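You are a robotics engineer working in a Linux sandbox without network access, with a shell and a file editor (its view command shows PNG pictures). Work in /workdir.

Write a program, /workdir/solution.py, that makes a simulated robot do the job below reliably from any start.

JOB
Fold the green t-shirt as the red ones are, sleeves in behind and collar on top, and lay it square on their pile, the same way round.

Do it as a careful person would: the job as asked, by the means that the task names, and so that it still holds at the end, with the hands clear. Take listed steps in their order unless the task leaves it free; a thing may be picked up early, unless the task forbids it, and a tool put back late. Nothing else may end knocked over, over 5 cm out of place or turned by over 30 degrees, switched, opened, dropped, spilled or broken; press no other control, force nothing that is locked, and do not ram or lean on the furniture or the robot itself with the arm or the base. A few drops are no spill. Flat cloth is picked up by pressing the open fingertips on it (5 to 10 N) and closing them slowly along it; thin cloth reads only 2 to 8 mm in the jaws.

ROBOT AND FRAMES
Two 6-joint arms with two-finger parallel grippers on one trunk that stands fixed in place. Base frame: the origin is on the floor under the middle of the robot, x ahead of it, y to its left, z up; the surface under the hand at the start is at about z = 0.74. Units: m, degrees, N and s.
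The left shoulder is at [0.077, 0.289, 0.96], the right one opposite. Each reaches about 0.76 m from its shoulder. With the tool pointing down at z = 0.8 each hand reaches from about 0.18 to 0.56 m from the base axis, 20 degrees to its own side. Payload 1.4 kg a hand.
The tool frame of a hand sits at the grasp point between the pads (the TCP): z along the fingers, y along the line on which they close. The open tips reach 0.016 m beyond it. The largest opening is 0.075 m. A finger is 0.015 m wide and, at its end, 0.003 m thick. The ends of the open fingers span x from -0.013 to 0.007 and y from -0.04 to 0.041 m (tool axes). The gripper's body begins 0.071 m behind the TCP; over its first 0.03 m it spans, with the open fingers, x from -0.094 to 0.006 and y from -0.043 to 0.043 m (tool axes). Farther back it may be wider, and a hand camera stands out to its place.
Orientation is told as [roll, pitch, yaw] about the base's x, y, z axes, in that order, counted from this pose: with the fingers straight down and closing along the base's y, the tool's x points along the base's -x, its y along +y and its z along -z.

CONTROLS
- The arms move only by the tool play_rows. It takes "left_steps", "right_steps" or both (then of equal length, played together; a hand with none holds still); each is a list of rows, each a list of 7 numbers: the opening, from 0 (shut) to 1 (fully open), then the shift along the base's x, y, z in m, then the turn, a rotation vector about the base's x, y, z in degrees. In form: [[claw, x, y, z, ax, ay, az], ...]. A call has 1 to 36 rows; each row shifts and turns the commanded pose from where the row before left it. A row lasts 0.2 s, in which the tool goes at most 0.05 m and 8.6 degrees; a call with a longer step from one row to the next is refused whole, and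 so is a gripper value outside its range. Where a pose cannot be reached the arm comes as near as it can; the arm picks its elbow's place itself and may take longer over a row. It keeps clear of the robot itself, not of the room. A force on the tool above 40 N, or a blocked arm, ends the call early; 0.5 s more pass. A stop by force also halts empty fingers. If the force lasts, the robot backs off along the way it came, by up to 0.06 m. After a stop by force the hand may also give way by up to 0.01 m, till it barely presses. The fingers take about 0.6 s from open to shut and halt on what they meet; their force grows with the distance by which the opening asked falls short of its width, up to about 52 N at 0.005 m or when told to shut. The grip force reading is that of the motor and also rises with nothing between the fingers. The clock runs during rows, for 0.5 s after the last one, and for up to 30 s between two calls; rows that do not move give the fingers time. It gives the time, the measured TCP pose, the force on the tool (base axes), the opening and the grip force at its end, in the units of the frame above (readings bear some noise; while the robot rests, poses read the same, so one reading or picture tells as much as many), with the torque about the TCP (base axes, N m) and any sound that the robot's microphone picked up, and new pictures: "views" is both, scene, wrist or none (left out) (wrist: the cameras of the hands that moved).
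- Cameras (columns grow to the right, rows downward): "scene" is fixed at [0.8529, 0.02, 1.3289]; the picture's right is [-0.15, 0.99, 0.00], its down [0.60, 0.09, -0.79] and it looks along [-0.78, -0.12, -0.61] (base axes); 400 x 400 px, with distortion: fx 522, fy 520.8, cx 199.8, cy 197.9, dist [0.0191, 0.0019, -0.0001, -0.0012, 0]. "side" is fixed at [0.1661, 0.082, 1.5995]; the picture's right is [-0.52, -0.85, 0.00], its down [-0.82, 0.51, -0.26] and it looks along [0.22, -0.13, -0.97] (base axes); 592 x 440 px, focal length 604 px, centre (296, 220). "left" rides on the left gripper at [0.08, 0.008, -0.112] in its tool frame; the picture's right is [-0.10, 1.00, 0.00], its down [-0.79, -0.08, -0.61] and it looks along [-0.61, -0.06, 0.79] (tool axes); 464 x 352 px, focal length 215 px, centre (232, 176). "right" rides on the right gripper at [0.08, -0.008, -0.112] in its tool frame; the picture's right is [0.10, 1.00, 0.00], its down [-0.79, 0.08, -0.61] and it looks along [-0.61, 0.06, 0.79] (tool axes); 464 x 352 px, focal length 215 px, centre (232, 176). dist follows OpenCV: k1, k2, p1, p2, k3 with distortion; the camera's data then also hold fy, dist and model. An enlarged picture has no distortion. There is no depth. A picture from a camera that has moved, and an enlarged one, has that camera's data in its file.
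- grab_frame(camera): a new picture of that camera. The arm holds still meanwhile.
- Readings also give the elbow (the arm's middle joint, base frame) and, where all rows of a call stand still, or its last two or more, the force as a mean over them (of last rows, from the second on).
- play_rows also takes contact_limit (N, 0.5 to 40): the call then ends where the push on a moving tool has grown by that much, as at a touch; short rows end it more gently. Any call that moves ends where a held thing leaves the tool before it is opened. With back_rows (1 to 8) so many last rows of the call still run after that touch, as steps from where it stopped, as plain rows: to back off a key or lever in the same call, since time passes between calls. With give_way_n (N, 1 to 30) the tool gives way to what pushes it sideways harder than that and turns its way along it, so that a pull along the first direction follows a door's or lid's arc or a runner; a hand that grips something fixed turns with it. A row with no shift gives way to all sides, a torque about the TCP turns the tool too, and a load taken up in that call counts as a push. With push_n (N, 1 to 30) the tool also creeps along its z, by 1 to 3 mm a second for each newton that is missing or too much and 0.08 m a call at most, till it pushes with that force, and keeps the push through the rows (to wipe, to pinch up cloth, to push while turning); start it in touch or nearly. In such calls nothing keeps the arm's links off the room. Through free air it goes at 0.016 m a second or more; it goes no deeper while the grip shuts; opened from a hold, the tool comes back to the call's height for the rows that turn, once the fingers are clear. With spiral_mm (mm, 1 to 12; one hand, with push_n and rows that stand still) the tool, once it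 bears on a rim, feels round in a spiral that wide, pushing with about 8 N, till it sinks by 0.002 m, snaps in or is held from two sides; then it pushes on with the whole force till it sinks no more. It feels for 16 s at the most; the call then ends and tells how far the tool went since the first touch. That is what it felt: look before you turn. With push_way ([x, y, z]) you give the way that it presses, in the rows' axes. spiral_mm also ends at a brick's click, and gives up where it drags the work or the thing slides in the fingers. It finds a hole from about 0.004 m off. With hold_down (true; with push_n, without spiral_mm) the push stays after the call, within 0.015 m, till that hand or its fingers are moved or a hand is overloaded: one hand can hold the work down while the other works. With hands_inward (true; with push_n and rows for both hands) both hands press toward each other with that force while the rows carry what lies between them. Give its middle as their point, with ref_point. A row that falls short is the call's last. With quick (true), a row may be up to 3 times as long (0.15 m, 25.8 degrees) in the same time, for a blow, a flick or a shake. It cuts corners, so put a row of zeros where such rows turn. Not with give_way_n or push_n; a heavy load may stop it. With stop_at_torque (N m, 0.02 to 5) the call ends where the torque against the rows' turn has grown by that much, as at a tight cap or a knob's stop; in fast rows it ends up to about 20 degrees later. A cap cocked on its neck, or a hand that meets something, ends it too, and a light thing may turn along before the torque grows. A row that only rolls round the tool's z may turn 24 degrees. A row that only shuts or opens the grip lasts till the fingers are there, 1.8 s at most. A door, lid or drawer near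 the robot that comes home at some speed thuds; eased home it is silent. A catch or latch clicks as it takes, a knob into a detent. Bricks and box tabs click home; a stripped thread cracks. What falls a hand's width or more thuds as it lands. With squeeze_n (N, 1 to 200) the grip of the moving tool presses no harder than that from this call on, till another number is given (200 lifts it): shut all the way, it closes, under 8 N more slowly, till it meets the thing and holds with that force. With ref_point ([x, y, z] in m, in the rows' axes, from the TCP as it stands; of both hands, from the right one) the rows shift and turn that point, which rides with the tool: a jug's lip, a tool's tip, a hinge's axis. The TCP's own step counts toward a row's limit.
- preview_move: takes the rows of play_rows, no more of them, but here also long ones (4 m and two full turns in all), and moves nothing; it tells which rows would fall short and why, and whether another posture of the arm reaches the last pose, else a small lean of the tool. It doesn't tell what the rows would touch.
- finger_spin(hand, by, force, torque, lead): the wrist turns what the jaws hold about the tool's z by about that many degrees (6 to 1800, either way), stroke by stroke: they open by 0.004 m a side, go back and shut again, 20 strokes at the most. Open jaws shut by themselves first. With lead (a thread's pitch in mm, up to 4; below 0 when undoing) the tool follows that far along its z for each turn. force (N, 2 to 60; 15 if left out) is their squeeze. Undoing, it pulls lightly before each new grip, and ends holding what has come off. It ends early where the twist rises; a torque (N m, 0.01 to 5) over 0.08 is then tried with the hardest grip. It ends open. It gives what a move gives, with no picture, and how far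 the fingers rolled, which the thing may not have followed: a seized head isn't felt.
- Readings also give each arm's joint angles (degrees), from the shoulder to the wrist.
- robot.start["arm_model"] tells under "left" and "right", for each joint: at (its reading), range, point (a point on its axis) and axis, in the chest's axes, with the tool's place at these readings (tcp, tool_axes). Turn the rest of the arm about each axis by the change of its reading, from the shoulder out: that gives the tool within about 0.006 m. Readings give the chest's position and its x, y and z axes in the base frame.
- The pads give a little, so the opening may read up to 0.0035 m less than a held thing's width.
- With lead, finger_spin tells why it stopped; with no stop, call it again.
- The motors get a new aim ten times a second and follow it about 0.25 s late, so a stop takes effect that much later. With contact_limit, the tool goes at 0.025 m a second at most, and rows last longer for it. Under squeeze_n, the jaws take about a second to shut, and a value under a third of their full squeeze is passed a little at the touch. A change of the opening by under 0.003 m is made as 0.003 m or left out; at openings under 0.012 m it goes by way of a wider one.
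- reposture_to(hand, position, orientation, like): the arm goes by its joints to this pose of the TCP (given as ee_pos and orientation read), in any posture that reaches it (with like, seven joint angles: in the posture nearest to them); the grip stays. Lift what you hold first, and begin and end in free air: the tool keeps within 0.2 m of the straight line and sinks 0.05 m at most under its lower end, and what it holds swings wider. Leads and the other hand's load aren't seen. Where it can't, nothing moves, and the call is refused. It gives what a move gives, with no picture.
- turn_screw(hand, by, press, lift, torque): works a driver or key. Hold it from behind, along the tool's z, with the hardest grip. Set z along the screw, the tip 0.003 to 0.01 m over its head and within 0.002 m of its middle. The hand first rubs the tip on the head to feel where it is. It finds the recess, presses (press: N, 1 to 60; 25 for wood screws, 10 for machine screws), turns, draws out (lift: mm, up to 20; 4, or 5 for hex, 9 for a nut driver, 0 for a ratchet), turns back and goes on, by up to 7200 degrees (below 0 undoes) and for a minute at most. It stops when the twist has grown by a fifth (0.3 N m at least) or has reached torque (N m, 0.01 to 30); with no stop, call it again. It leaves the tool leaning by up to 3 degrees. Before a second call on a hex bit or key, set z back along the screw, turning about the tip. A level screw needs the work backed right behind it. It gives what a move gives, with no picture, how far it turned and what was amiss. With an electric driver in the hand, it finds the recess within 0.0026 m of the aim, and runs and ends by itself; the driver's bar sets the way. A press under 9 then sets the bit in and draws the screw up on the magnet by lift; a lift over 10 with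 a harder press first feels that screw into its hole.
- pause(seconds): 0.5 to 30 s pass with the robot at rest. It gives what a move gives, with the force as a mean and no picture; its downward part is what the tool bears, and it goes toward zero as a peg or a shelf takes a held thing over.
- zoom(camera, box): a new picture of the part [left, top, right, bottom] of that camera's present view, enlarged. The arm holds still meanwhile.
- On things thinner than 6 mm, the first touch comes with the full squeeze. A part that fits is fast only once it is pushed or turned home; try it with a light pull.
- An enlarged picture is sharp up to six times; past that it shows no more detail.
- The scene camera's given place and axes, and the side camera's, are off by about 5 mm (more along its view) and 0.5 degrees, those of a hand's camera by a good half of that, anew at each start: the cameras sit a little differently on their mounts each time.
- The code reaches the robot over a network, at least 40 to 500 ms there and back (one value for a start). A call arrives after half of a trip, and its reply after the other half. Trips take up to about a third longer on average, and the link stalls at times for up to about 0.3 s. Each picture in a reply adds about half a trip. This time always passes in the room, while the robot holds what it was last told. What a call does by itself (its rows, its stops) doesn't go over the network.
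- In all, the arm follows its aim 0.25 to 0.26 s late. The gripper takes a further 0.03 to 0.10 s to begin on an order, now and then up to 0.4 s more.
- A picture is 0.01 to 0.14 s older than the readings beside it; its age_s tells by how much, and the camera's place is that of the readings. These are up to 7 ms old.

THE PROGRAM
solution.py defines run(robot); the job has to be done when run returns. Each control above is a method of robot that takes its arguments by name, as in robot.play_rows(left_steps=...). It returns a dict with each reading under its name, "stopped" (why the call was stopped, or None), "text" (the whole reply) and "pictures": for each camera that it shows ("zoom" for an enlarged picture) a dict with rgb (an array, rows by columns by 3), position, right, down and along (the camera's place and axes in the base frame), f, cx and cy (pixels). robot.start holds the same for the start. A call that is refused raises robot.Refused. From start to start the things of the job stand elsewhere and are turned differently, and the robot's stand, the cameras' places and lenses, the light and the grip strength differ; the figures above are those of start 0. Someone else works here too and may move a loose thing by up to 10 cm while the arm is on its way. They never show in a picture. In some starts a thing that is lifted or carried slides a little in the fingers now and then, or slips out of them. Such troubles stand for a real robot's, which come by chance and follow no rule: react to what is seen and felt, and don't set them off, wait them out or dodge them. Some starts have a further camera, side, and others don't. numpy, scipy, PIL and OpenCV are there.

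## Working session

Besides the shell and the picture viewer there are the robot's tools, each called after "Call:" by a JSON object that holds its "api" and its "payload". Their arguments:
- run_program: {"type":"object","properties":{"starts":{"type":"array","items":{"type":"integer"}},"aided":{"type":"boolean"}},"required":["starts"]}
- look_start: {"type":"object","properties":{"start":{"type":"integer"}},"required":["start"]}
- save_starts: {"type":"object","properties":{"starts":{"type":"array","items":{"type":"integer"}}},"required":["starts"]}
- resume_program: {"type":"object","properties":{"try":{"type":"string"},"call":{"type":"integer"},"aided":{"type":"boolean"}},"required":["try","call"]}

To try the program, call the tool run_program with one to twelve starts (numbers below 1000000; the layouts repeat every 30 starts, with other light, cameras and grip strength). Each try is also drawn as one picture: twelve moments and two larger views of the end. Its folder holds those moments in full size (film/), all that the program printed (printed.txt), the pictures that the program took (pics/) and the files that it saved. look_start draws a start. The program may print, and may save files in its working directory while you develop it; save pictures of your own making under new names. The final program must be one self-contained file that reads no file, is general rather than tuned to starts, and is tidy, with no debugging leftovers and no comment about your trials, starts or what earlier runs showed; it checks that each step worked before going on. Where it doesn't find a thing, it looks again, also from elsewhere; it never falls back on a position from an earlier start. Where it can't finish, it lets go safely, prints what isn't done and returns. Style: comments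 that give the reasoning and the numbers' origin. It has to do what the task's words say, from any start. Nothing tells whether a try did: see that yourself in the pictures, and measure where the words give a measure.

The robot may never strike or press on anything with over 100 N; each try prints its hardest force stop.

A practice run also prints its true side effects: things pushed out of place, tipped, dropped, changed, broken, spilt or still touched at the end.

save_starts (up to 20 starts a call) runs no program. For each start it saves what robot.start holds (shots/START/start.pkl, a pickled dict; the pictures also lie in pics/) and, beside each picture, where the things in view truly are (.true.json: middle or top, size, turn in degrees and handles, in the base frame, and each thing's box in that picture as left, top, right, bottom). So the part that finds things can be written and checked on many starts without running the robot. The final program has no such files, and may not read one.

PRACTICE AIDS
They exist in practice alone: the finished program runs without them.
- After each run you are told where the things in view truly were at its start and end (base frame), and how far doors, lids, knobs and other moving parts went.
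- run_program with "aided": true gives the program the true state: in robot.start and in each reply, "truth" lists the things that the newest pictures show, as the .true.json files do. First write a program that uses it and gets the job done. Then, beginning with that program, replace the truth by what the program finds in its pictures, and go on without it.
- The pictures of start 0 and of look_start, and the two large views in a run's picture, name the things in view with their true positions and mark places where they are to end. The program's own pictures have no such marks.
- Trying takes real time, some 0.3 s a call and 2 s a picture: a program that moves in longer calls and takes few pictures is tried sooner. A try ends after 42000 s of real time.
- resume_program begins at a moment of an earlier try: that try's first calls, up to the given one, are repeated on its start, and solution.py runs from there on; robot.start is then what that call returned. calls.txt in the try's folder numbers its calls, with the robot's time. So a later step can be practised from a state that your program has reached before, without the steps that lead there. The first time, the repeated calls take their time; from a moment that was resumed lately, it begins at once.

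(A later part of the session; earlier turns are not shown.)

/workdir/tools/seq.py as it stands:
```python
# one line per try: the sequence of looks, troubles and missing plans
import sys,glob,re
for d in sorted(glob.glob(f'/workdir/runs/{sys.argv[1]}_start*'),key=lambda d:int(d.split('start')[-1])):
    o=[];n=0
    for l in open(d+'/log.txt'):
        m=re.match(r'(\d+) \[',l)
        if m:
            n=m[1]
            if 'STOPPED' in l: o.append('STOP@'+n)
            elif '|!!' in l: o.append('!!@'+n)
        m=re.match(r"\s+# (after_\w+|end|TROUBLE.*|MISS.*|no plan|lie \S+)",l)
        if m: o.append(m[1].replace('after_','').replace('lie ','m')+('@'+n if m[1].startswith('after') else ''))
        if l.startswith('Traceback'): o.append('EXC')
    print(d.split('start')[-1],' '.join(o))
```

```bash
cd /workdir; sed -n 250,365p src/f_job.py
```

```text
        along = heading(corners[0] - corners[1])
        return any(self.pinch_and_lay({hand: self.corner_grip(corner, along, opening=EDGE_OPENING) for hand, corner in zip(HANDS, pair)},
                                      0.27, self.hem_lanes()) for pair in pairs if pair[0][1] > pair[1][1] - 0.1)

    def turn_over(self, lie):
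        """Turns the face-up shirt over by one of its fold lines, so that the side beyond falls on its back."""
        places = {"left": np.array([0.016, FOLD_LINE + 0.022]), "right": np.array([0.382, FOLD_LINE])}
        if abs(wrap(lie.yaw + 90)) > 35 or lie.print_shows() < 0.001:
            return False
        fits = {hand: lie.near(place) for hand, place in places.items()}
        points = {hand: fits[hand].world(place) for hand, place in places.items()}
        span = norm(points["left"] - points["right"])
        trace("turn_over?", round(lie.print_shows(), 4), [round(float(f.share), 2) for f in fits.values()], round(span, 3), points)
        if min(fit.share for fit in fits.values()) < 0.78 or span < 0.27:
            return False
        # The hem is open. One finger goes down beside it, so that front and back are both pushed into
        # the jaws, where they read 3 mm or more; the front alone reads 2 mm.
        grips = {"left": Grip(points["left"], fits["left"].yaw + 90, 15, opening=EDGE_OPENING, least=0.0026 if self.misses < 2 else 0.001),
                 "right": Grip(points["right"], fits["right"].yaw, 90)}
        return self.pinch_and_lay(grips, 0.345, [Lane((max(0.275, self.front + 0.025) + more, self.middle), 0, 0.33) for more in (0, 0.025)])

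    def fold(self, grips, ends, arc, leans, turns, sweep=0):
        """Carries the pinched edge over an arc to `ends` and lets it go there. The arc is given as pairs of the
        way gone and the height, both as shares of the whole way. Meanwhile the hands turn, and their tips swing back."""
        chords = {hand: ends[hand][:2] - grip.xy for hand, grip in grips.items()}
        travel = unit(sum(chords.values()))

        def arcs(starts):
            return {hand: [(at(starts[hand].xy + chord * gone, TABLE + (ends[hand][2] - TABLE) * min(1, 0.4 + 2 * gone) + norm(chord) * high),
                            turns.get(hand, 0) * min(1, gone * 1.2),
                            grips[hand].tilt * way(grips[hand].yaw) - travel * leans.get(hand, 0) * max(0, gone * 1.5 - 0.5))
                           for gone, high in arc]
                    for hand, chord in chords.items()}
        spots = self.plan(grips, arcs(grips))
        if not spots:
            trace("no plan", {h: g.xy for h, g in grips.items()})
            return False
        self.pinch(spots)
        stations = arcs(spots)
        if any(q is None for hand, spot in spots.items() for q in self.route(spot, stations[hand])):
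            stations = arcs(grips)
        self.carry(spots, stations, 0.14)
        trace("folded", {h: (self.rig.tip(h), ends[h], float(self.rig.width(h))) for h in spots})
        snap(self.rig, "fold", ("scene", "side") + HANDS)
        self.let_go(spots, stations, 0.03 * travel, {"right": sweep * travel})
        return True

    def near_fold(self, lie):
        """The line of the first fold, as a Box with its origin at the hem; None if it isn't there or isn't straight."""
        rim = lie.local(self.top.rim)
        near = rim[(turned(self.top.normals, -lie.yaw)[:, 1] < -0.9) & (rim[:, 0] > 0.04) & (rim[:, 0] < 0.37) & (rim[:, 1] < 0)]
        if len(near) < 40 or abs(wrap(lie.yaw + 90)) > 30:
            return None
        slope, offset = np.polyfit(*near.T, 1)
        rough = np.std(near[:, 1] - offset - slope * near[:, 0])
        trace("near fold", round(offset, 3), round(offset + 0.4 * slope, 3), "rough", round(rough, 4), "print", round(lie.print_shows(), 4))
        if rough > 0.005 or max(abs(offset + FOLD_LINE), abs(offset + 0.4 * slope + FOLD_LINE)) > 0.03:
            return None
        return Box(lie.world([0, offset]), lie.yaw + math.degrees(math.atan(slope)), (0, 0))

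    def fold_far_side(self, lie):
        """Folds the far side and its sleeve onto the back, square to the near fold. Each is held by an edge, and
        the hand turns as that edge has to: the sleeve would otherwise go on pointing away, and end doubled back."""
        edge, tip = self.near_fold(lie), lie.sleeve_tip(1)
        if edge is None or tip is None:
            return False
        inset = 0.016 + 0.003 * min(self.misses, 2)
        hem = Grip(lie.near(HEM_CORNER).world(HEM_CORNER + [0.02, -inset]), lie.yaw, 45, opening=EDGE_OPENING)
        sleeve = Box(tip, lie.near(SLEEVE_TIP).yaw, (0, 0))
        cuff, shoulder = unit(CUFF - SLEEVE_TIP), unit(SHOULDER_SEAM - SLEEVE_TIP)
        for along, inward in ((cuff, shoulder), (shoulder, cuff)):
            yaw = sleeve.yaw + heading(along)
            grips = {"left": hem, "right": Grip(sleeve.world(OPT["along"] * along + (inset - 0.003) * inward), yaw, 30, opening=EDGE_OPENING, strict=0)}
            ends = {}
            for hand, slack, height in (("left", 0.005, 0.015), ("right", 0.018, 0.025)):
                # Each ends at its mirror image in the fold, a little short so as not to drag the shirt, and taut along it.
                u, v = edge.local(grips[hand].xy)
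                ends[hand] = at(edge.world([u - 0.004 * SIDE[hand], 2 * STRIP_WIDTH - v + slack]), TABLE + height)
            trace("sleeve", along is cuff, round(wrap(yaw, 180)), round(2 * wrap(edge.yaw - yaw, 180)))
            if self.fold(grips, ends, FLAP_ARC, {"left": 40}, {"right": 2 * wrap(edge.yaw - yaw, 180)}, OPT["sweep"]):
                return True
        return False

    def outline_box(self, yaw):
        """The rectangle that the folded shirt fills, turned about `yaw`; None if it has no four sides."""
        top = self.top
        off = wrap(np.degrees(np.arctan2(top.normals[:, 1], top.normals[:, 0])) - yaw, 90)
        box = Box(top.rim.mean(0), yaw + off[(np.abs(off[:, None] - off) < 8).sum(1).argmax()], (0, 0))
        for _ in range(4):
            rim, out = box.local(top.rim), turned(top.normals, -box.yaw)
            sides = [rim[out @ way(90 * k) > 0.9] for k in range(4)]
            if min(map(len, sides)) < 8:
                return None
            ahead, left, behind, right = (np.median(side[:, k % 2]) for k, side in enumerate(sides))
            # The turn that fits all four sides best.
            along, beside = np.vstack([turned(side - side.mean(0), -90 * k - 90) for k, side in enumerate(sides)]).T
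            box = Box(box.world([(ahead + behind) / 2, (left + right) / 2]), box.yaw + math.degrees(along @ beside / (along @ along)),
                      (ahead - behind, left - right))
        trace("box", box.centre, round(box.yaw, 1), box.size, "out", round(-box.depth(top.rim).min(), 3), "in", round(box.depth(top.rim).max(), 3), "creases", round(top.creases(box) * 1e4, 1))
        return box

    def fold_in_half(self, strip):
        """Folds the collar's end over to the hem by its two corners. They are only 15 cm
        apart, so each hand leans toward its own side and the two pass each other."""
        rim = strip.local(self.top.rim)
        end = rim[np.abs(rim[:, 0] - strip.size[0] / 2 + 0.05) < 0.02, 1]
        apart = max(0.14, np.ptp(end) - 0.026 - 0.008 * min(self.misses, 2))
        corners = [np.array([rim[np.abs(rim[:, 1] - v + 0.004 * np.sign(v)) < 0.006, 0].max(initial=0) - 0.011, v])
                   for v in (end.min() + end.max()) / 2 + np.array([-apart, apart]) / 2]
        for pair, tilt in itertools.product((corners, corners[::-1]), (30, 36)):
            grips = {hand: Grip(strip.world(corner), strip.yaw + 90 - 90 * SIDE[hand], 15, opening=0.45, tilt=tilt) for hand, corner in zip(HANDS, pair)}
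            # The hands can't turn over with the cloth, which so runs on ahead of them in a bend that takes up 9 cm.
            ends = {hand: at(strip.world(corner * [-1, 1] + [0.093, 0]), TABLE + 0.045) for hand, corner in zip(HANDS, pair)}
            if self.fold(grips, ends, HALF_ARC, {}, {}):
                return True
        return False
```

```bash
cd /workdir; cat src/e_work.py
```

```text
# ---------------------------------------------------------------- the work place

# Postures for the first look round: high, low and far, with the wrist turned
# each way, so that every joint's offset shows. They keep within 0.47 m of the
# robot's middle, since walls aren't known yet, and the hands 0.25 m apart.
LOOK_ROUND = np.array([
    [22, 10, 89, 79, 90, 6], [18, 24, 80, 70, 90, 30], [4, 10, 70, 85, 70, 100], [4, 30, 60, 86, 90, 110],
    [-10, 25, 70, 80, 65, 90], [-22, 8, 88, 82, 90, 35], [0, -11, 91, 80, 90, 0], [8, 40, 56, 60, 90, 0],
    [15, 22, 94, 60, 100, -35], [20, 10, 70, 85, 110, -70], [10, 20, 65, 85, 120, -90], [10, 30, 60, 86, 90, -110],
    [-15, 23, 76, 72, 90, -40], [20, 5, 88, 84, 90, 20]], float)
PRESS = 7           # N on the cloth, the middle of what the task names
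HOVER = 0.08        # the fingertips travel this high, clear of a heap
OPENING = 0.4       # 30 mm, which gathers a small fold and not a bunch
UPRIGHT = (0, 0)
PILE_TOP = TABLE + 0.042
PILE_FACE = TABLE + 0.032    # the height at which the upper shirt is widest


class Outlooks:
    """The postures from which a hand can look at the table, to choose from."""

    def __init__(self, rig, hand, sample):
        self.rig, self.hand, shapes = rig, hand, []
        for out, z in itertools.product((0.2, 0.28, 0.36, 0.44, 0.52), (0.92, 0.99, 1.06, 1.13)):
            q = rig.reach(hand, at(SHOULDER[hand] + [out, 0, 0], z), 0)
            wrists = [(90, 0), (90, 45), (90, -45), (90, 90), (90, -90), (65, 90), (115, -90), (45, 90), (135, -90)]
            shapes += [np.r_[0, q[1:4], wrist] for wrist in wrists if q is not None]
        p0, R0 = forward(hand, sample.q)
        poses = [forward(hand, q) for q in shapes]
        C = np.array([p + R @ R0.T @ (sample.C - p0) for p, R in poses]) - SHOULDER[hand]
        R = np.array([R @ R0.T @ sample.R for _, R in poses])
        swings = np.arange(-70, 71, 10)
        self.q = np.vstack([np.add(shapes, [swing, 0, 0, 0, 0, 0]) for swing in swings])
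        self.C = np.vstack([C @ rz(-SIDE[hand] * swing).T for swing in swings]) + SHOULDER[hand]
        self.R = np.vstack([rz(-SIDE[hand] * swing) @ R for swing in swings])
        self.K = sample.K
        self.free = cv2.erode(cv2.fillPoly(np.ones_like(sample.free), [View.GRIPPER], 0), disc(14), borderValue=0)

    def best(self, xy, have, other):
        """The posture that adds most to how well the points are seen, and how well that is."""
        sight = np.c_[xy, np.full(len(xy), TABLE)] - self.C[:, None]
        h = sight @ self.R @ self.K.T
        u, v = np.moveaxis((h[..., :2] / np.maximum(h[..., 2:], 0.01)).astype(int), -1, 0)
        well = self.free[v.clip(0, len(self.free) - 1), u.clip(0, self.free.shape[1] - 1)] * (h[..., 2] > 0)
        well = np.maximum(have, well * (0.5 + 0.5 / (1 + 2 * (sight[..., :2]**2).sum(2) / sight[..., 2]**2)))
        travel = np.abs(self.q - self.rig.aim[self.hand]).max(1)
        for k in np.argsort(travel / 3000 - well.mean(1)):
            if self.rig.allowed(self.hand, self.q[k]) and gap({self.hand: self.q[k], OTHER[self.hand]: other}) > 0.1:
                return self.q[k], well[k]
        raise Trouble("no place to look from")


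class Bench:
    """The robot at its table: looking, pinching and carrying."""

    def __init__(self, robot):
        self.rig = Rig(robot)
        self.misses = 0     # pinches in a row that have failed

    def look_round(self):
        """Calibrates the arms and finds the table, the pile and the shirt."""
        rig = self.rig
        rig.reset(dict.fromkeys(HANDS, LOOK_ROUND[0]))
        views = []
        for q in LOOK_ROUND:
            rig.move({hand: [q] for hand in HANDS}, 0.45, dict.fromkeys(HANDS, OPENING), rest=1)
            views += [rig.view(hand) for hand in HANDS]
        count = rig.calibrate(views + [rig.view(name) for name in ("scene", "side") if name in rig.robot.start["pictures"]])
        self.size_up(views)
        # The look round keeps close to the robot, and may miss the table's end beyond the pile.
        self.outlooks = {hand: Outlooks(rig, hand, next(v for v in views if v.camera == hand)) for hand in HANDS}
        beyond = Box(self.pile.centre, 0, (0.45, 0.55)) if self.pile else Box(self.table.centre, self.table.yaw, self.table.size + 0.3)
        views += self.views_of(area(beyond, 0.08), HANDS)
        self.size_up(views)
        if self.pile is None:
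            raise Trouble("the pile of red shirts is nowhere to be seen")
        corners = self.table.corners()
        low, high = np.maximum(corners.min(0) - 0.1, (-0.1, -0.95)), np.minimum(corners.max(0) + 0.1, (0.95, 0.8))
        self.grid = Grid((low + high) / 2, (high - low) / 2, 0.003)
        self.top = TopView(views, self.grid, slant=1)
        trace("room", count, rig.shift, vars(self.table), vars(self.pile), views=views, x=rig.calibration.x, table=self.table, pile=self.pile)

    def size_up(self, views):
        rig = self.rig
        self.table = find_table(views)
        self.pile = find_pile(views, Grid((0.5, 0), (0.6, 1), 0.004), PILE_FACE)
        rig.block, rig.walls = self.pile and (self.pile, PILE_TOP), []
        # A wall may stand at any side of the table but those which the robot reaches over.
        for k in range(4):
            normal = way(self.table.yaw + 90 * k)
            point = self.table.centre - normal * self.table.size[k % 2] / 2
            if min((SHOULDER[hand][:2] - point) @ normal for hand in HANDS) > 0.2:
                rig.walls.append((point, normal))

    def touch_table(self, hands):
        """Pictures leave the fingertips' height some millimetres in doubt; a touch settles it."""
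        rig, spots = self.rig, {}
        xy = self.grid.xy[::8, ::8].reshape(-1, 2).astype(float)
        room = np.minimum(self.table.depth(xy), -self.pile.depth(xy))
        room = np.minimum(room, norm(xy - self.top.outline.mean(0)) - 0.17)
        for hand in hands:
            merit = np.minimum(room, 0.12) - 0.3 * norm(xy - SHOULDER[hand][:2] - [0.33, -0.08 * SIDE[hand]])
            for k in np.argsort(-merit)[:40:4]:
                found = self.plan({hand: Grip(xy[k], heading(xy[k] - SHOULDER[hand][:2]), 30)}, {hand: [(at(xy[k], TABLE + HOVER), 0, UPRIGHT)]})
                if found and room[k] > 0.03:
                    spots.update(found)
                    break
        if len(spots) == 2 and gap({hand: spot.above(0) for hand, spot in spots.items()}) < 0.06:
            for hand in hands:
                self.touch_table([hand])
        elif spots:
            rig.travel({**self.idle(), **{hand: spot.above(HOVER) for hand, spot in spots.items()}})
            rig.move({hand: [spot.above(0.025)] for hand, spot in spots.items()})
            rig.move({hand: [spot.above(-0.018)] for hand, spot in spots.items()}, 0.025, rest=1)
            for hand, spot in spots.items():
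                miss = rig.tip(hand)[2] - rig.tip(hand, spot.above(0))[2]
                trace("touch", hand, spot.xy, spot.tilt, miss)
                rig.shift[hand][2] -= np.clip(miss, -0.015, 0.015)
            rig.move({hand: [spot.above(HOVER)] for hand, spot in spots.items()}, 0.35)

    def views_of(self, xy, hands):
        """Pictures from where the points xy are seen best."""
        rig, views, well = self.rig, [], np.zeros(len(xy))
        for _ in range(3):
            postures = dict(rig.aim, **{hand: PARKED for hand in hands})
            for hand in sorted(hands, key=lambda hand: norm(xy.mean(0) - SHOULDER[hand][:2])):
                postures[hand], well = self.outlooks[hand].best(xy, well, postures[OTHER[hand]])
            rig.travel({hand: postures[hand] for hand in hands}, dict.fromkeys(hands, OPENING), rest=1)
            views += [rig.view(hand) for hand in hands]
            if (well > 0).mean() > 0.95:
                break
        return views

    def look(self, xy, hands=HANDS, z=TABLE + 0.003, tag="look", whole=True):
        """A top view of the shirt, which is expected about the points xy.
        With `whole`, the hands go on to where its outline leaves their pictures."""
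        views = self.views_of(xy, hands)
        top = TopView(views, self.grid, z)
        if whole and top.area < 0.005:
            views += self.views_of(area(self.table, 0.12), HANDS)
            top = TopView(views, self.grid, z)
        if whole and len(top.unseen()) > 4:
            views += self.views_of(np.vstack([top.unseen()[::3], top.rim[::12]]), HANDS)
            top = TopView(views, self.grid, z)
        trace(tag, len(views), round(top.area, 4), views=views, outline=top.outline, z=z, tips={h: self.rig.tip(h) for h in HANDS})
        self.top = top
        return top

    def spots(self, hand, grip):
        """The ways in which a hand can stand for a grip, best first. The tilt is across the
        closing line, so that both tips lie on the cloth; beyond 40 degrees the camera would too."""
        out, found = heading(grip.xy - SHOULDER[hand][:2]), []
        for turn, half in itertools.product(np.linspace(-grip.stray, grip.stray, 2 * math.ceil(grip.stray / 15) + 1), (-180, 0, 180)):
            yaw = out + wrap(grip.yaw + turn - out, 180) + half
            if abs(yaw - out) > grip.wrist or grip.tilt and abs(wrap(yaw - grip.yaw)) > 90:
                continue
            tilt, _ = self.rig.least_tilt(hand, at(grip.xy, grip.z + 0.02), lambda tilt: stance(yaw, tilt * way(yaw)), grip.tilt, 40)
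            if tilt is not None:
                spot = Spot(self.rig, hand, grip, yaw, tilt + 2 * (tilt > grip.tilt), abs(turn) + tilt)
                found += [spot] * spot.possible()
        return sorted(found, key=lambda spot: spot.cost)

    def route(self, spot, stations):
        """Postures for stations, each a point, a turn since the pinch and a lean."""
        return [self.rig.reach(spot.hand, point, spot.yaw + turn, lean) for point, turn, lean in stations]

    def idle(self):
        """Where each arm waits while the other works: swung aside, unless it holds something."""
        rig = self.rig
        return {hand: rig.aim[hand] if rig.holds(hand) else
                next((q for q in (PARKED - [swing, 0, 0, 0, 0, 0] for swing in (35, 20)) if rig.allowed(hand, q)), PARKED) for hand in HANDS}

    def plan(self, grips, stations):
        """Spots for the grips from which the hands can go through their stations, or None."""
        options = []
        for hand, grip in grips.items():
            if self.table.depth(grip.xy) < 0.012:
                return None
            options.append([])
            for spot in self.spots(hand, grip)[:14]:
                route = self.route(spot, stations[hand])
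                if any(q is None for q in route):
                    continue
                point, turn, _ = stations[hand][-1]
                twist = max(0, abs(spot.yaw + turn - heading(point - SHOULDER[hand])) - WRIST_TURN)
                options[-1].append((spot.cost + grip.strict * twist, spot, [spot.above(HOVER), spot.above(0), *route]))
        for choice in sorted(itertools.product(*options), key=lambda choice: sum(cost for cost, _, _ in choice))[:80]:
            routes = {spot.hand: route for _, spot, route in choice}
            over = {**self.idle(), **{hand: route[0] for hand, route in routes.items()}}
            if gap(over) > CLEAR and self.rig.keep_clear(routes, over):
                return {spot.hand: spot for _, spot, _ in choice}
        return None

    def hover(self, spots):
        """Goes over the spots and moves them to where the hands' own cameras now show the cloth."""
        rig = self.rig
        rig.travel({**self.idle(), **{hand: spot.above(HOVER) for hand, spot in spots.items()}},
                   {hand: spot.grip.opening for hand, spot in spots.items()}, rest=1)
        views = {hand: rig.view(hand) for hand in spots}
        drifts = {hand: self.top.drift(views[hand], spot.xy) for hand, spot in spots.items()}
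        trace("hover", drifts, {h: rig.lag(h) for h in spots}, views=list(views.values()), marks=[s.xy for s in spots.values()], outline=self.top.outline)
        for hand, (shift, differs) in drifts.items():
            # In free air the arms end within 6 mm of their aim; far more would make the way down a blow.
            if norm(rig.lag(hand)) > 0.016:
                raise Trouble("a hand doesn't get over the cloth")
            # From so close by, the edges of a thick fold or a heap seem some centimetres out of
            # place. If a second look from above found the cloth there again, that is the reason.
            thick, unlike = self.top.z > TABLE + 0.01, max(norm(shift) / 0.025, differs / 0.12)
            if unlike > 1 + 0.6 * thick + self.misses:
                raise Miss("the cloth isn't where it was seen")
            if unlike < 1 and not thick:
                spots[hand] = spots[hand].moved(shift)

    def pinch(self, spots):
        """Presses the open fingertips on the cloth and closes them slowly along it."""
        rig, rows = self.rig, {}
        self.hover(spots)
        for hand, spot in spots.items():
            # The last steps are short, since a touch at more than 3 cm/s is a knock.
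            rows[hand] = [spot.above(height) for height in (0.05, 0.028, 0.015, 0.007, 0.002, -0.002)]
            push = strain(hand, rows[hand][-1], [0, 0, -PRESS])
            rows[hand] += [rows[hand][-1] + share * push for share in [0.2, 0.5, *np.linspace(0.75, 1.1, 7)]]
        closing = np.r_[[1] * 9, 0.75, 0.5, 0.25, 0, 0, 0]
        rig.play(rows, {hand: closing * spot.grip.opening for hand, spot in spots.items()})
        trace("pinched", {h: (rig.tip(h), s.xy, round(s.yaw), float(s.tilt), float(rig.width(h))) for h, s in spots.items()})
        # Over 15 mm is more than all the shirt's layers, so that something else is in the jaws.
        if not all(spot.grip.least <= rig.width(hand) < 0.015 for hand, spot in spots.items()):
            rig.play({hand: [spot.above(height) for height in (0, 0, 0.002, 0.006, 0.02, 0.05, HOVER)] for hand, spot in spots.items()},
                     {hand: spot.grip.opening for hand, spot in spots.items()})
            raise Miss("the fingers missed the cloth")

    def carry(self, spots, stations, speed):
        self.rig.move({hand: self.route(spot, stations[hand]) for hand, spot in spots.items()}, speed)

    def let_go(self, spots, stations, away=(0, 0), sweep={}):
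        """Opens at the last station, then draws the fingers off by `away` and up."""
        rows = {}
        extra = 3 * any(np.any(v) for v in sweep.values())
        for hand, spot in spots.items():
            point, turn, lean = stations[hand][-1]
            steps = ((0, 0.001), (0, 0.002), (0.15, 0.004), (0.6, 0.012), (1, 0.035), (1, 0.07), (1, 0.11))
            if extra and hand in sweep:
                k = norm(sweep[hand]) / norm(np.array(away))
                steps = ((0, 0), (0, 0), (0.1, 0), (0.3 * k, -0.002), (0.55 * k, -0.002), (0.8 * k, 0), (k, 0.006), (k + 0.3, 0.03), (k + 0.3, 0.07), (k + 0.3, 0.11))
            elif extra:
                steps += steps[-1:] * 3
            rows[hand] = [self.rig.aim[hand]]
            for share, rise in steps:
                # The drawing off is given up where it would take the hand out of its room.
                fits = [q for q in self.route(spot, [(point + at(np.multiply(away, share * k), rise), turn, lean) for k in (1, 0)])
                        if q is not None and np.abs(q - rows[hand][-1]).max() < 22]
                rows[hand].append(fits[0] if fits else rows[hand][-1])
        count = next((n for n in (7 + extra, 6 + extra) if self.rig.keep_clear({hand: route[1:n + 1] for hand, route in rows.items()})), 5 + extra)
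        self.rig.play({hand: route[1:count + 1] for hand, route in rows.items()}, {hand: spot.grip.opening for hand, spot in spots.items()})

    def stand_back(self):
        """Sets down whatever is held and parks both arms, however they were left.
        A move that is refused doesn't keep the others from being made."""
        rig = self.rig
        drops = {hand: min(0, TABLE + 0.09 - rig.tip(hand)[2]) for hand in HANDS if rig.holds(hand)}
        with suppress(rig.robot.Refused):
            if drops:
                rig.shove(drops)
        with suppress(rig.robot.Refused):
            rig.shove(dict.fromkeys(HANDS, 0.005), 0.6)
            rig.shove({hand: max(0, TABLE + 0.16 - rig.tip(hand)[2]) for hand in HANDS})
        for hand in sorted(HANDS, key=lambda hand: -rig.tip(hand)[2]):
            with suppress(rig.robot.Refused):
                rig.reset({hand: PARKED})


class Grip:
    """A place to pinch, with the fingers closing across `yaw` or up to `stray` off that.
    `strict` says how bad it is if the wrist can't turn all the way with the cloth."""

    def __init__(self, xy, yaw, stray=90, z=TABLE, opening=OPENING, strict=0.5, tilt=0, least=0.001):
        self.xy, self.yaw, self.stray, self.z, self.opening, self.strict, self.tilt = xy, yaw, stray, z, opening, strict, tilt
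        self.least = least
        self.wrist = 180 if tilt else WRIST_TURN + 5


class Spot:
    """A grip with the hand's stance over it."""

    def __init__(self, rig, hand, grip, yaw, tilt, cost):
        self.rig, self.hand, self.grip, self.xy, self.yaw, self.tilt, self.cost = rig, hand, grip, grip.xy, yaw, tilt, cost

    def above(self, height):
        """The posture with the tips' lower corner (10 mm off their middle) so high above the point."""
        p = at(self.xy, self.grip.z + height + 0.01 * math.sin(math.radians(self.tilt)))
        most = self.tilt if height <= 0.02 else self.tilt + 12
        return self.rig.least_tilt(self.hand, p, lambda tilt: stance(self.yaw, tilt * way(self.yaw)), self.tilt, most)[1]

    def possible(self):
        return all(self.above(height) is not None for height in (0, -0.02, 0.02, 0.028, 0.05, HOVER))

    def moved(self, shift):
        """This spot shifted, as far as the arm can follow."""
        for share, more in itertools.product((1, 0.5), (0, 5)):
            spot = Spot(self.rig, self.hand, self.grip, self.yaw, self.tilt + more, self.cost)
            spot.xy = self.xy + share * shift
            if spot.possible():
                return spot
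        return self
```

```bash
cd /workdir; cat src/c_rig.py; cat tools/dev.py
```

```text
# ---------------------------------------------------------------- moving

# The platform that bears the arms: its front, top and half width, and how far each ball
# of `body` must keep from it. These are the bounds at which preview_move objects.
PLATFORM = np.array([0.175, 0.93, 0.45])
PLATFORM_MARGINS = np.array([0.025, 0, 0, 0.072, 0, 0, 0, 0, 0.016, 0.072, 0.05, 0.05, 0.05, 0])
WRIST_TURN = 105    # the last joint's range, less what its offset may take
CLEAR = 0.02        # the gap between the arms below which the robot may refuse to go on
PARKED = np.array([-5, -5, 95, 80, 90, 0], float)      # high, drawn in, before its own shoulder


def stance(yaw, lean):
    """Tool axes for fingers closing across `yaw`, their tips swung toward `lean` by its length in degrees."""
    return Rotation.from_rotvec([lean[1], -lean[0], 0], degrees=True).as_matrix() @ rz(yaw) @ DOWN


class Rig:
    """The robot with its calibration. Postures (q) are joint readings;
    poses are the true place of the fingertips and the tool's true axes."""

    def __init__(self, robot):
        self.robot, self.reply = robot, robot.start
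        self.calibration = Calibration()
        self.shift = {hand: np.zeros(3) for hand in HANDS}
        self.aim = {hand: self.posture(hand) for hand in HANDS}     # what the motors were last told
        self.doubt = 0                                              # how far off that may be
        self.grip = {hand: float(self.width(hand) > 0.02) for hand in HANDS}
        self.walls = []     # pairs of a point on the wall and its normal into the room
        self.block = None   # the pile's Box and the height of its top

    def posture(self, hand):
        return np.delete(self.reply[hand + "_joint angles"], 2)

    def width(self, hand):
        return self.reply[hand + "_gripper_width"]

    def holds(self, hand):
        """Shut fingers read 0 with nothing between them, and 1 mm or more with a single hem."""
        return self.grip[hand] == 0 and self.width(hand) > 0.0006

    def pose(self, hand, q=None):
        q = self.posture(hand) if q is None else q
        p, R = forward(hand, q + self.calibration.offset(hand, q))
        return p + R @ TIP + self.shift[hand], R

    def tip(self, hand, q=None):
        return self.pose(hand, q)[0]

    def allowed(self, hand, q):
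        """Inside the joints' ranges, short of the straight elbow (where small steps
        swing the joints), off the robot's own platform, the table and the pile, and 3 cm off the walls."""
        if (q < LOW + 2.5).any() or (q > HIGH - 2.5).any() or q[2] < 33:
            return False
        centres, radii = body(hand, q)
        beyond = (np.c_[centres[:, 0], centres[:, 2], np.abs(centres[:, 1])] - PLATFORM)[:len(PLATFORM_MARGINS)]
        beyond[8, 1] += 0.06    # the camera is let closer to the platform's top
        if (norm(beyond.clip(0)) + beyond.max(1).clip(None, 0) < PLATFORM_MARGINS).any():
            return False
        if (centres[3:, 2] - radii[3:]).min() < min(TABLE, centres[0, 2]):
            return False
        if self.block and ((self.block[0].depth(centres) > -radii) & (centres[:, 2] - radii < self.block[1]))[3:].any():
            return False
        return self.off_walls(centres, radii) > 0.03

    def off_walls(self, centres, radii):
        return min((((centres[:, :2] - point) @ normal - radii).min() for point, normal in self.walls), default=1)

    def solve(self, hand, p, R, bend=0):
        """The posture for a true pose, with the elbow at `bend` or more; or None."""
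        q = inverse(hand, p - R @ TIP - self.shift[hand], R)
        if q is None:
            return None
        q = q - self.calibration.offset(hand, q)
        return q if q[2] >= bend and self.allowed(hand, q) else None

    def least_tilt(self, hand, p, axes, least, most, bend=0):
        """The least tilt for which `axes(tilt)` can be had at p, with its posture."""
        step = 8
        for tilt in np.r_[np.arange(least, most, step), most]:
            q = self.solve(hand, p, axes(tilt), bend)
            if q is not None:
                while tilt > least and step > 1:
                    step /= 2
                    less = self.solve(hand, p, axes(tilt - step), bend)
                    tilt, q = (tilt, q) if less is None else (tilt - step, less)
                return tilt, q
        return None, None

    def reach(self, hand, p, yaw, lean=(0, 0)):
        """A posture for carrying, or None. `yaw` and `lean` are kept as far as the arm allows:
        far off the tips have to swing outward, and close to the robot inward. High up, where the
        hands move fast, the elbow stays bent if it can: a straight one makes friction read as force."""
        bends = (46, 0) if p[2] > TABLE + 0.2 else (0,)
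        q = self.solve(hand, p, stance(yaw, lean), bends[0])
        if q is not None:
            return q
        out = heading(p - SHOULDER[hand])
        twist = np.clip(yaw - out, -WRIST_TURN, WRIST_TURN)
        for less, share, bend, most in itertools.product((0, 25), (1, 0.6, 0) if any(lean) else (0,), bends, (110, -30)):
            yaw, swing = out + twist - less * np.sign(twist), way(out) * np.sign(most)
            q = self.least_tilt(hand, p, lambda tilt: stance(yaw, np.multiply(lean, share) + tilt * swing), 0, abs(most), bend)[1]
            if q is not None:
                return q
        return None

    def calibrate(self, views):
        count = self.calibration.fit(views)
        self.shift = {hand: self.calibration.shift(hand) for hand in HANDS}
        return count

    def view(self, camera):
        """A hand may go on moving for a second after its motors read at rest, and a picture
        is older than the place given with it. So it counts once the next shows the same."""
        picture = self.robot.grab_frame(camera=camera)["pictures"][camera]
        for _ in range(10 * (camera in HANDS)):
            before, picture = picture, self.robot.grab_frame(camera=camera)["pictures"][camera]
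            if stir(before["rgb"], picture["rgb"]) < 0.5:
                break
            trace("moving", camera, stir(before["rgb"], picture["rgb"]))
        view = self.calibration.place(View(camera, picture, self.posture(camera) if camera in HANDS else None))
        for hand in set(HANDS) - {camera}:
            view.hide(*body(hand, self.posture(hand)))
        return view

    def rows(self, hand, postures, grips):
        poses = [forward(hand, q) for q in (self.aim[hand], *postures)]
        return [[float(grip), *(p1 - p0).tolist(), *Rotation.from_matrix(R1 @ R0.T).as_rotvec(degrees=True).tolist()]
                for (p0, R0), (p1, R1), grip in zip(poses, poses[1:], grips)]

    def play(self, postures, grips=None):
        """Plays one row for each posture (hand -> list). Rows are steps, so one that falls short
        leaves the aim that much in doubt; past 12 mm in all, going on could end in a blow.
        A hand that has lost its cloth goes on; one that has met something does not."""
        count, first = len(next(iter(postures.values()))), 0
        grips = {hand: np.broadcast_to((grips or {}).get(hand, self.grip[hand]), count) for hand in postures}
        while first < count:
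            last = min(first + 36, count)
            steps = {hand + "_steps": self.rows(hand, postures[hand][first:last], grips[hand][first:last]) for hand in postures}
            rows = np.vstack(list(steps.values()))
            length = max(norm(rows[:, 1:4]).max() / 0.0495, norm(rows[:, 4:]).max() / 8.5)
            if length > 3:
                raise Trouble("a step is too long")
            self.reply = self.robot.play_rows(quick=bool(length > 1), **steps)
            text, stopped = self.reply["text"], self.reply["stopped"]
            cut = re.search(r"(?:out of reach|stopped).*?row (\d+)", text)
            first = first + max(1, int(cut[1])) if cut else last
            self.doubt += sum(float(short) + 0.002 for short in re.findall(r"short by ([\d.]+) m", text))
            for hand in postures:
                self.aim[hand] = self.posture(hand) if stopped else postures[hand][first - 1]
                self.grip[hand] = float(grips[hand][first - 1])
            if re.search("force|blocked", str(stopped)) or self.doubt > 0.012:
                raise Trouble("an arm was held up on its way")

    def reset(self, postures):
        """Sends the arms to postures outright and not in steps, so that their aim is known again."""
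        for hand, q in postures.items():
            p, R = forward(hand, q)
            self.reply = self.robot.reposture_to(hand=hand, position=p.tolist(), like=np.insert(q, 2, 0).tolist(),
                                                 orientation=Rotation.from_matrix(R @ DOWN).as_euler("xyz", degrees=True).tolist())
            self.aim[hand] = self.posture(hand) if self.reply["stopped"] else q
            trace("reset", hand, self.posture(hand) - q)
        self.doubt = 0

    def shove(self, rises, grip=None):
        """Moves hands (hand -> m) straight up or down, from wherever they are."""
        count = max(3, math.ceil(max(map(abs, rises.values())) / 0.02))
        self.grip.update({} if grip is None else dict.fromkeys(rises, grip))
        self.reply = self.robot.play_rows(**{hand + "_steps": [[self.grip[hand], 0, 0, float(rise) / count, 0, 0, 0]] * count
                                             for hand, rise in rises.items()})

    def lag(self, hand):
        """How far the fingertips are from where they were told to be."""
        return self.tip(hand, self.aim[hand]) - self.tip(hand)

    def spaced(self, routes, speed):
        """Routes (hand -> equally many postures) cut into rows at about `speed` m/s.
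        The joints go straight from posture to posture, so they stay in their ranges."""
        if any(q is None for route in routes.values() for q in route):
            raise Trouble("a place on the way is out of reach")
        routes = {hand: np.array([self.aim[hand], *route]) for hand, route in routes.items()}
        knots = np.arange(len(next(iter(routes.values()))))
        fine = np.linspace(0, knots[-1], 4 * knots[-1] + 1)
        rows = np.full(len(fine) - 1, 1e-4)
        for hand, route in routes.items():
            poses = [forward(hand, q) for q in np.array([np.interp(fine, knots, joint) for joint in route.T]).T]
            tips = np.array([p + R @ TIP for p, R in poses]) + self.shift[hand]
            shift, sinks = norm(np.diff(tips, axis=0)), -np.diff(tips[:, 2])
            # The last centimetres above the table go slowly, since a touch at over 3 cm/s is a knock.
            rows = np.maximum(rows, sinks / (0.2 * (0.03 + 3 * (tips[1:, 2] - TABLE - 0.005).clip(0))))
            turns = Rotation.from_matrix([R for _, R in poses])
            turn = np.degrees((turns[1:] * turns[:-1].inv()).magnitude())
            rows = np.maximum(rows, np.maximum(shift / (0.2 * speed), turn / min(20, max(8, 45 * speed))))
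        clock = np.r_[0, np.cumsum(rows)]
        stops = np.interp(np.linspace(0, clock[-1], math.ceil(clock[-1]) + 1)[1:], clock, fine)
        return {hand: list(np.array([np.interp(stops, knots, joint) for joint in route.T]).T)
                for hand, route in routes.items()}

    def move(self, routes, speed=0.24, grips=None, rest=0):
        self.play({hand: path + path[-1:] * rest for hand, path in self.spaced(routes, speed).items()}, grips)

    def keep_clear(self, routes, start=None):
        """Whether the arms keep clear of each other and of the walls along the routes."""
        def room(both):
            return min(gap(dict(zip(HANDS, both))), *(self.off_walls(*body(*arm)) for arm in zip(HANDS, both)))
        count = len(next(iter(routes.values())))
        start = dict(self.aim, **(start or {}))
        knots = np.stack([[start[hand], *routes.get(hand, [start[hand]] * count)] for hand in HANDS], 1)
        least = min(CLEAR, room(knots[0]) - 1e-6)
        return all(room(both) >= least for a, b in zip(knots, knots[1:])
                   for both in np.linspace(a, b, math.ceil(np.abs(b - a).max() / 12) + 1)[1:])

    def travel(self, goals, grips=None, rest=0):
        """Takes empty hands to postures: straight, one after the other, or by way of parking."""
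        if self.doubt and not any(self.holds(hand) for hand in HANDS):
            self.reset(dict(self.aim))
        goals = dict(self.aim, **goals)
        ways = {}
        for hand, goal in goals.items():
            here, halfway = self.aim[hand], [(self.aim[hand] + goal) / 2]
            ways[hand] = [halfway + [goal], [goal, goal], [here, goal]] + [[PARKED, goal]] * (not self.holds(hand))
        for picks in sorted(itertools.product(*(range(len(ways[hand])) for hand in HANDS)), key=sum):
            routes = {hand: ways[hand][pick] for hand, pick in zip(HANDS, picks)}
            routes = {hand: route for hand, route in routes.items() if np.abs(np.array(route) - self.aim[hand]).max() > 0}
            if not routes:
                return
            if self.keep_clear(routes):
                return self.move(routes, 0.45, grips, rest)
        raise Trouble("the arms are in each other's way")


# ======================= development harness (not part of the final program)
import time, pickle, os, traceback
cv2.setNumThreads(1)
np.set_printoptions(precision=3, suppress=True, linewidth=200)
_T0 = time.time()
_N = [0]
def log(*a):
    with open('log.txt', 'a') as f: print(*a, file=f)
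def _plain(v):
    if isinstance(v, dict): return {k: _plain(x) for k, x in v.items()}
    if isinstance(v, (list, tuple)): return [_plain(x) for x in v]
    if type(v).__module__ in ('numpy', 'builtins') : return v
    return {'__cls__': type(v).__name__, **{k: _plain(x) for k, x in vars(v).items() if k not in ('robot', 'xy', 'reply')}}
def trace(tag, *a, **data):
    log('   #', tag, *a)
    if data:
        with open(f'tr_{_N[0]:03d}_{tag}.pkl', 'wb') as f: pickle.dump(_plain(dict(data, truth=_TR[0], call=_N[0])), f)
_TR = [None];_RED = {}
class Recorder:
    def __init__(s, robot): s._r = robot; s.start = robot.start; s.Refused = robot.Refused; s._truth(robot.start)
    def _truth(s, r):
        for t in r.get('truth') or []:
            if 'red' in t['name']:
                k, now = round(t['centre'][2], 2) > 0.76, (t['centre'][:2], t['yaw'])
                if _RED.get(k) != now: _RED[k] = now; log('   R', 'top' if k else 'low', *now)
            if 'green' in t['name'] and t != _TR[0]:
                _TR[0] = t; log('   T', {k: t.get(k) for k in ('own_corners', 'neck', 'top_z')})
    def __getattr__(s, name):
        def call(**kw):
            r = getattr(s._r, name)(**kw); _N[0] += 1
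            o = f"{_N[0]} [{r.get('time', 0):.1f}|{time.time()-_T0:.0f}] {name}"
            if name == 'play_rows':
                for h in HANDS:
                    if h + '_steps' in kw: o += f" {h[0]}{len(kw[h+'_steps'])}:{np.array(r[h+'_ee_pos'])} F{r[h+'_ft_force']} w{r[h+'_gripper_width']}"
            for k, v in r.items():
                if k not in ('stopped', 'text', 'time', 'pictures', 'truth', 'chest position', 'chest axes', 'arm_model', 'stops so far', 'taken') and not k.startswith(('left_', 'right_')) and 'joints allow' not in k: o += f' |!! {k}: {v}'
            if r.get('stopped'): o += ' STOPPED'
            log(o); s._truth(r)
            return r
        return call

def snap(rig,tag,cams=('scene','side')):
    for c in cams:
        if c in rig.robot.start['pictures']:
            cv2.imwrite(f's_{_N[0]:03d}_{tag}_{c}.jpg',rig.robot.grab_frame(camera=c)['pictures'][c]['rgb'][...,::-1])
def variant(robot):
    p=robot.start['left_ee_pos']
    m=re.search(r'start(\d+)',os.getcwd())
    return int(m.group(1)) if m else int(round(abs(p[0])*1e4+abs(p[1])*1e4))
def guarded(f):
    def run(robot):
        try: f(Recorder(robot))
        except Exception as e:
            log(traceback.format_exc());print('EXC',repr(e)[:80])
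    return run
```

```bash
cd /workdir; python3 tools/seq.py 024 2>&1 | cut -c1-600; echo; sed -n '/^8[0-9] /,/^100 /p' runs/024_start112/log.txt | grep -v '^   [TR]' | cut -c1-330 | head -50
```

```text
90 start@88 m0.28 spread@115 m0.33 spread@142 m0.78 hem@157 m1.28 no plan no plan side@172 m1.29 side@186 m0.97 over@202 m0.85 strip@220 half@237 pile@251 nudge@263 nudge@275
92 start@92 m0.3 spread@120 m0.67 hem@138 m1.06 side@153 m1.18 over@171 m0.87 strip@188 half@205 pile@223 m0.41 no plan MISS the cloth isn't where it was seen pile@230 m0.4 no plan spread@261 m0.1 MISS the cloth isn't where it was seen spread@269 m0.19 MISS the fingers missed the cloth spread@284 m0.09 MISS the fingers missed the cloth spread@299 m0.1 MISS the fingers missed the cloth spread@314 m0.13 MISS the fingers missed the cloth spread@324 m0.19 MISS the fingers missed the cloth spread@339 m0.09 MISS the fingers missed the cloth spread@354 m0.09 MISS the fingers missed the cloth spread@3
96 start@88 m0.3 spread@114 m0.71 hem@129 m1.34 side@149 m1.07 over@165 m0.88 strip@182 half@199 pile@217
97 start@88 m0.28 spread@114 m0.66 hem@129 m1.28 side@145 m0.9 over@161 m0.89 strip@178 no plan half@195 pile@210 nudge@219
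100 TROUBLE too little of the table is within both arms' reach TROUBLE too little of the table is within both arms' reach TROUBLE too little of the table is within both arms' reach TROUBLE too little of the table is within both arms' reach
101 start@88 m0.28 spread@115 m0.62 hem@130 m1.12 side@144 m1.24 over@160 m0.87 strip@177 half@194 pile@215
103 start@88 m0.31 spread@120 m0.58 hem@141 m1.39 side@156 m1.28 over@172 m0.87 strip@189 half@206 pile@227
104 start@92 m0.3 spread@118 m0.56 hem@133 m1.08 side@148 m0.87 over@164 m0.86 strip@181 no plan half@198 pile@213
109 start@88 m0.27 spread@120 m0.75 hem@140 m1.16 side@159 m1.18 over@176 m0.89 strip@193 half@210 pile@228
112 start@88 m0.29 STOP@93 TROUBLE an arm was held up on its way spread@103 m0.21 MISS the cloth isn't where it was seen spread@111 m0.2 spread@138 m0.69 side@153 m0.95 side@168 m0.92 over@183 m0.77 strip@200 half@217 pile@234
113 start@92 m0.27 spread@119 m0.54 hem@134 m1.09 side@149 m1.07 over@164 m0.83 strip@181 half@198 pile@216
117 start@92 m0.27 spread@119 m0.44 hem@140 m1.03 side@154 m0.78 side@170 m1.18 over@186 m0.87 strip@203 no plan half@220 pile@241 m0.37 spread@268 m0.45 hem@287 m0.69 no plan no plan spread@314 m0.72 side@329 m0.91 side@345 m0.99 over@361 m0.89 strip@378 !!@391 TROUBLE an arm was held up on its way half@400 pile@421

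80 [58.7|122] play_rows l6:[0.398 0.265 0.841] F[-3.2, -0.1, 0.6] w0.0303 r6:[ 0.547 -0.265  0.842] F[11.0, 1.3, 0.6] w0.0303
81 [60.0|124] play_rows l3:[0.397 0.265 0.784] F[1.1, -0.4, 1.2] w0.0303 r3:[ 0.543 -0.266  0.784] F[-14.7, -0.5, 1.1] w0.0303
82 [62.7|127] play_rows l10:[0.396 0.265 0.754] F[-2.0, 0.8, 10.6] w0.0301 r10:[ 0.542 -0.266  0.756] F[-1.9, -1.2, 5.6] w0.0303
   # touch left [0.398 0.26 ] 0 -0.0009043485314094157
   # touch right [ 0.542 -0.268] 4.0 -0.0004612577745921609
83 [63.9|128] play_rows l2:[0.397 0.264 0.837] F[-0.8, 0.5, -3.8] w0.0303 r2:[ 0.541 -0.268  0.836] F[-3.8, 0.8, -2.1] w0.0303
84 [66.3|131] play_rows l8:[ 0.381 -0.041  1.123] F[1.4, -1.0, -0.3] w0.0303 r8:[ 0.369 -0.255  1.23 ] F[2.2, -1.5, 3.6] w0.0303
85 [0.0|132] grab_frame
86 [0.0|132] grab_frame
87 [0.0|133] grab_frame
88 [0.0|134] grab_frame
   # after_start 2 0.0319
   # lie 0.29 98 0.032
89 [71.0|139] play_rows l11:[0.246 0.455 1.04 ] F[4.7, 2.9, 3.0] w0.0303 r11:[ 0.376 -0.151  0.838] F[0.1, -0.2, 1.3] w0.0303
90 [0.0|140] grab_frame
91 [0.0|140] grab_frame
   # hover {'right': (array([-0.002,  0.004]), np.float64(0.03602121076225978))} {'right': array([-0.002, -0.   , -0.004])}
92 [75.3|188] play_rows r15:[ 0.375 -0.146  0.758] F[0.1, -0.4, 11.1] w0.0032
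   # pinched {'right': (array([ 0.372, -0.143,  0.744]), array([ 0.369, -0.144]), 70, 0.0, 0.0032)}
93 [77.5|245] play_rows r10:[ 0.448 -0.028  1.022] F[-6.1, -4.4, -4.0] w0.003 |!! stopped in row 7 (right hand): the force on the tool passed its limit at 91 N (the readings are from after the stop); the commanded pose is now the measured one STOPPED
   # TROUBLE an arm was held up on its way
94 [80.2|339] play_rows r10:[ 0.449 -0.027  0.844] F[-0.2, 0.9, 1.1] w0.003
95 [81.5|369] play_rows l3:[0.247 0.455 1.044] F[-1.7, -1.6, -1.5] w0.0453 r3:[ 0.449 -0.028  0.844] F[-5.7, -3.8, -1.9] w0.0445
96 [83.0|386] play_rows l4:[0.246 0.455 1.044] F[-0.9, -0.8, -1.9] w0.0453 r4:[ 0.449 -0.028  0.904] F[-0.6, -0.2, -1.5] w0.0445
97 [84.3|388] reposture_to
   # reset left [-0.3  0.3  0.  -0.2 -0.1  0.3]
98 [85.7|390] reposture_to
   # reset right [ 0.   0.1 -0.1 -0.4  0.2 -0.1]
99 [88.3|395] play_rows l9:[0.426 0.215 1.238] F[-3.6, -1.7, -5.2] w0.0303 r9:[ 0.303 -0.098  1.181] F[-0.5, -1.0, -2.5] w0.0295
100 [0.0|396] grab_frame
```

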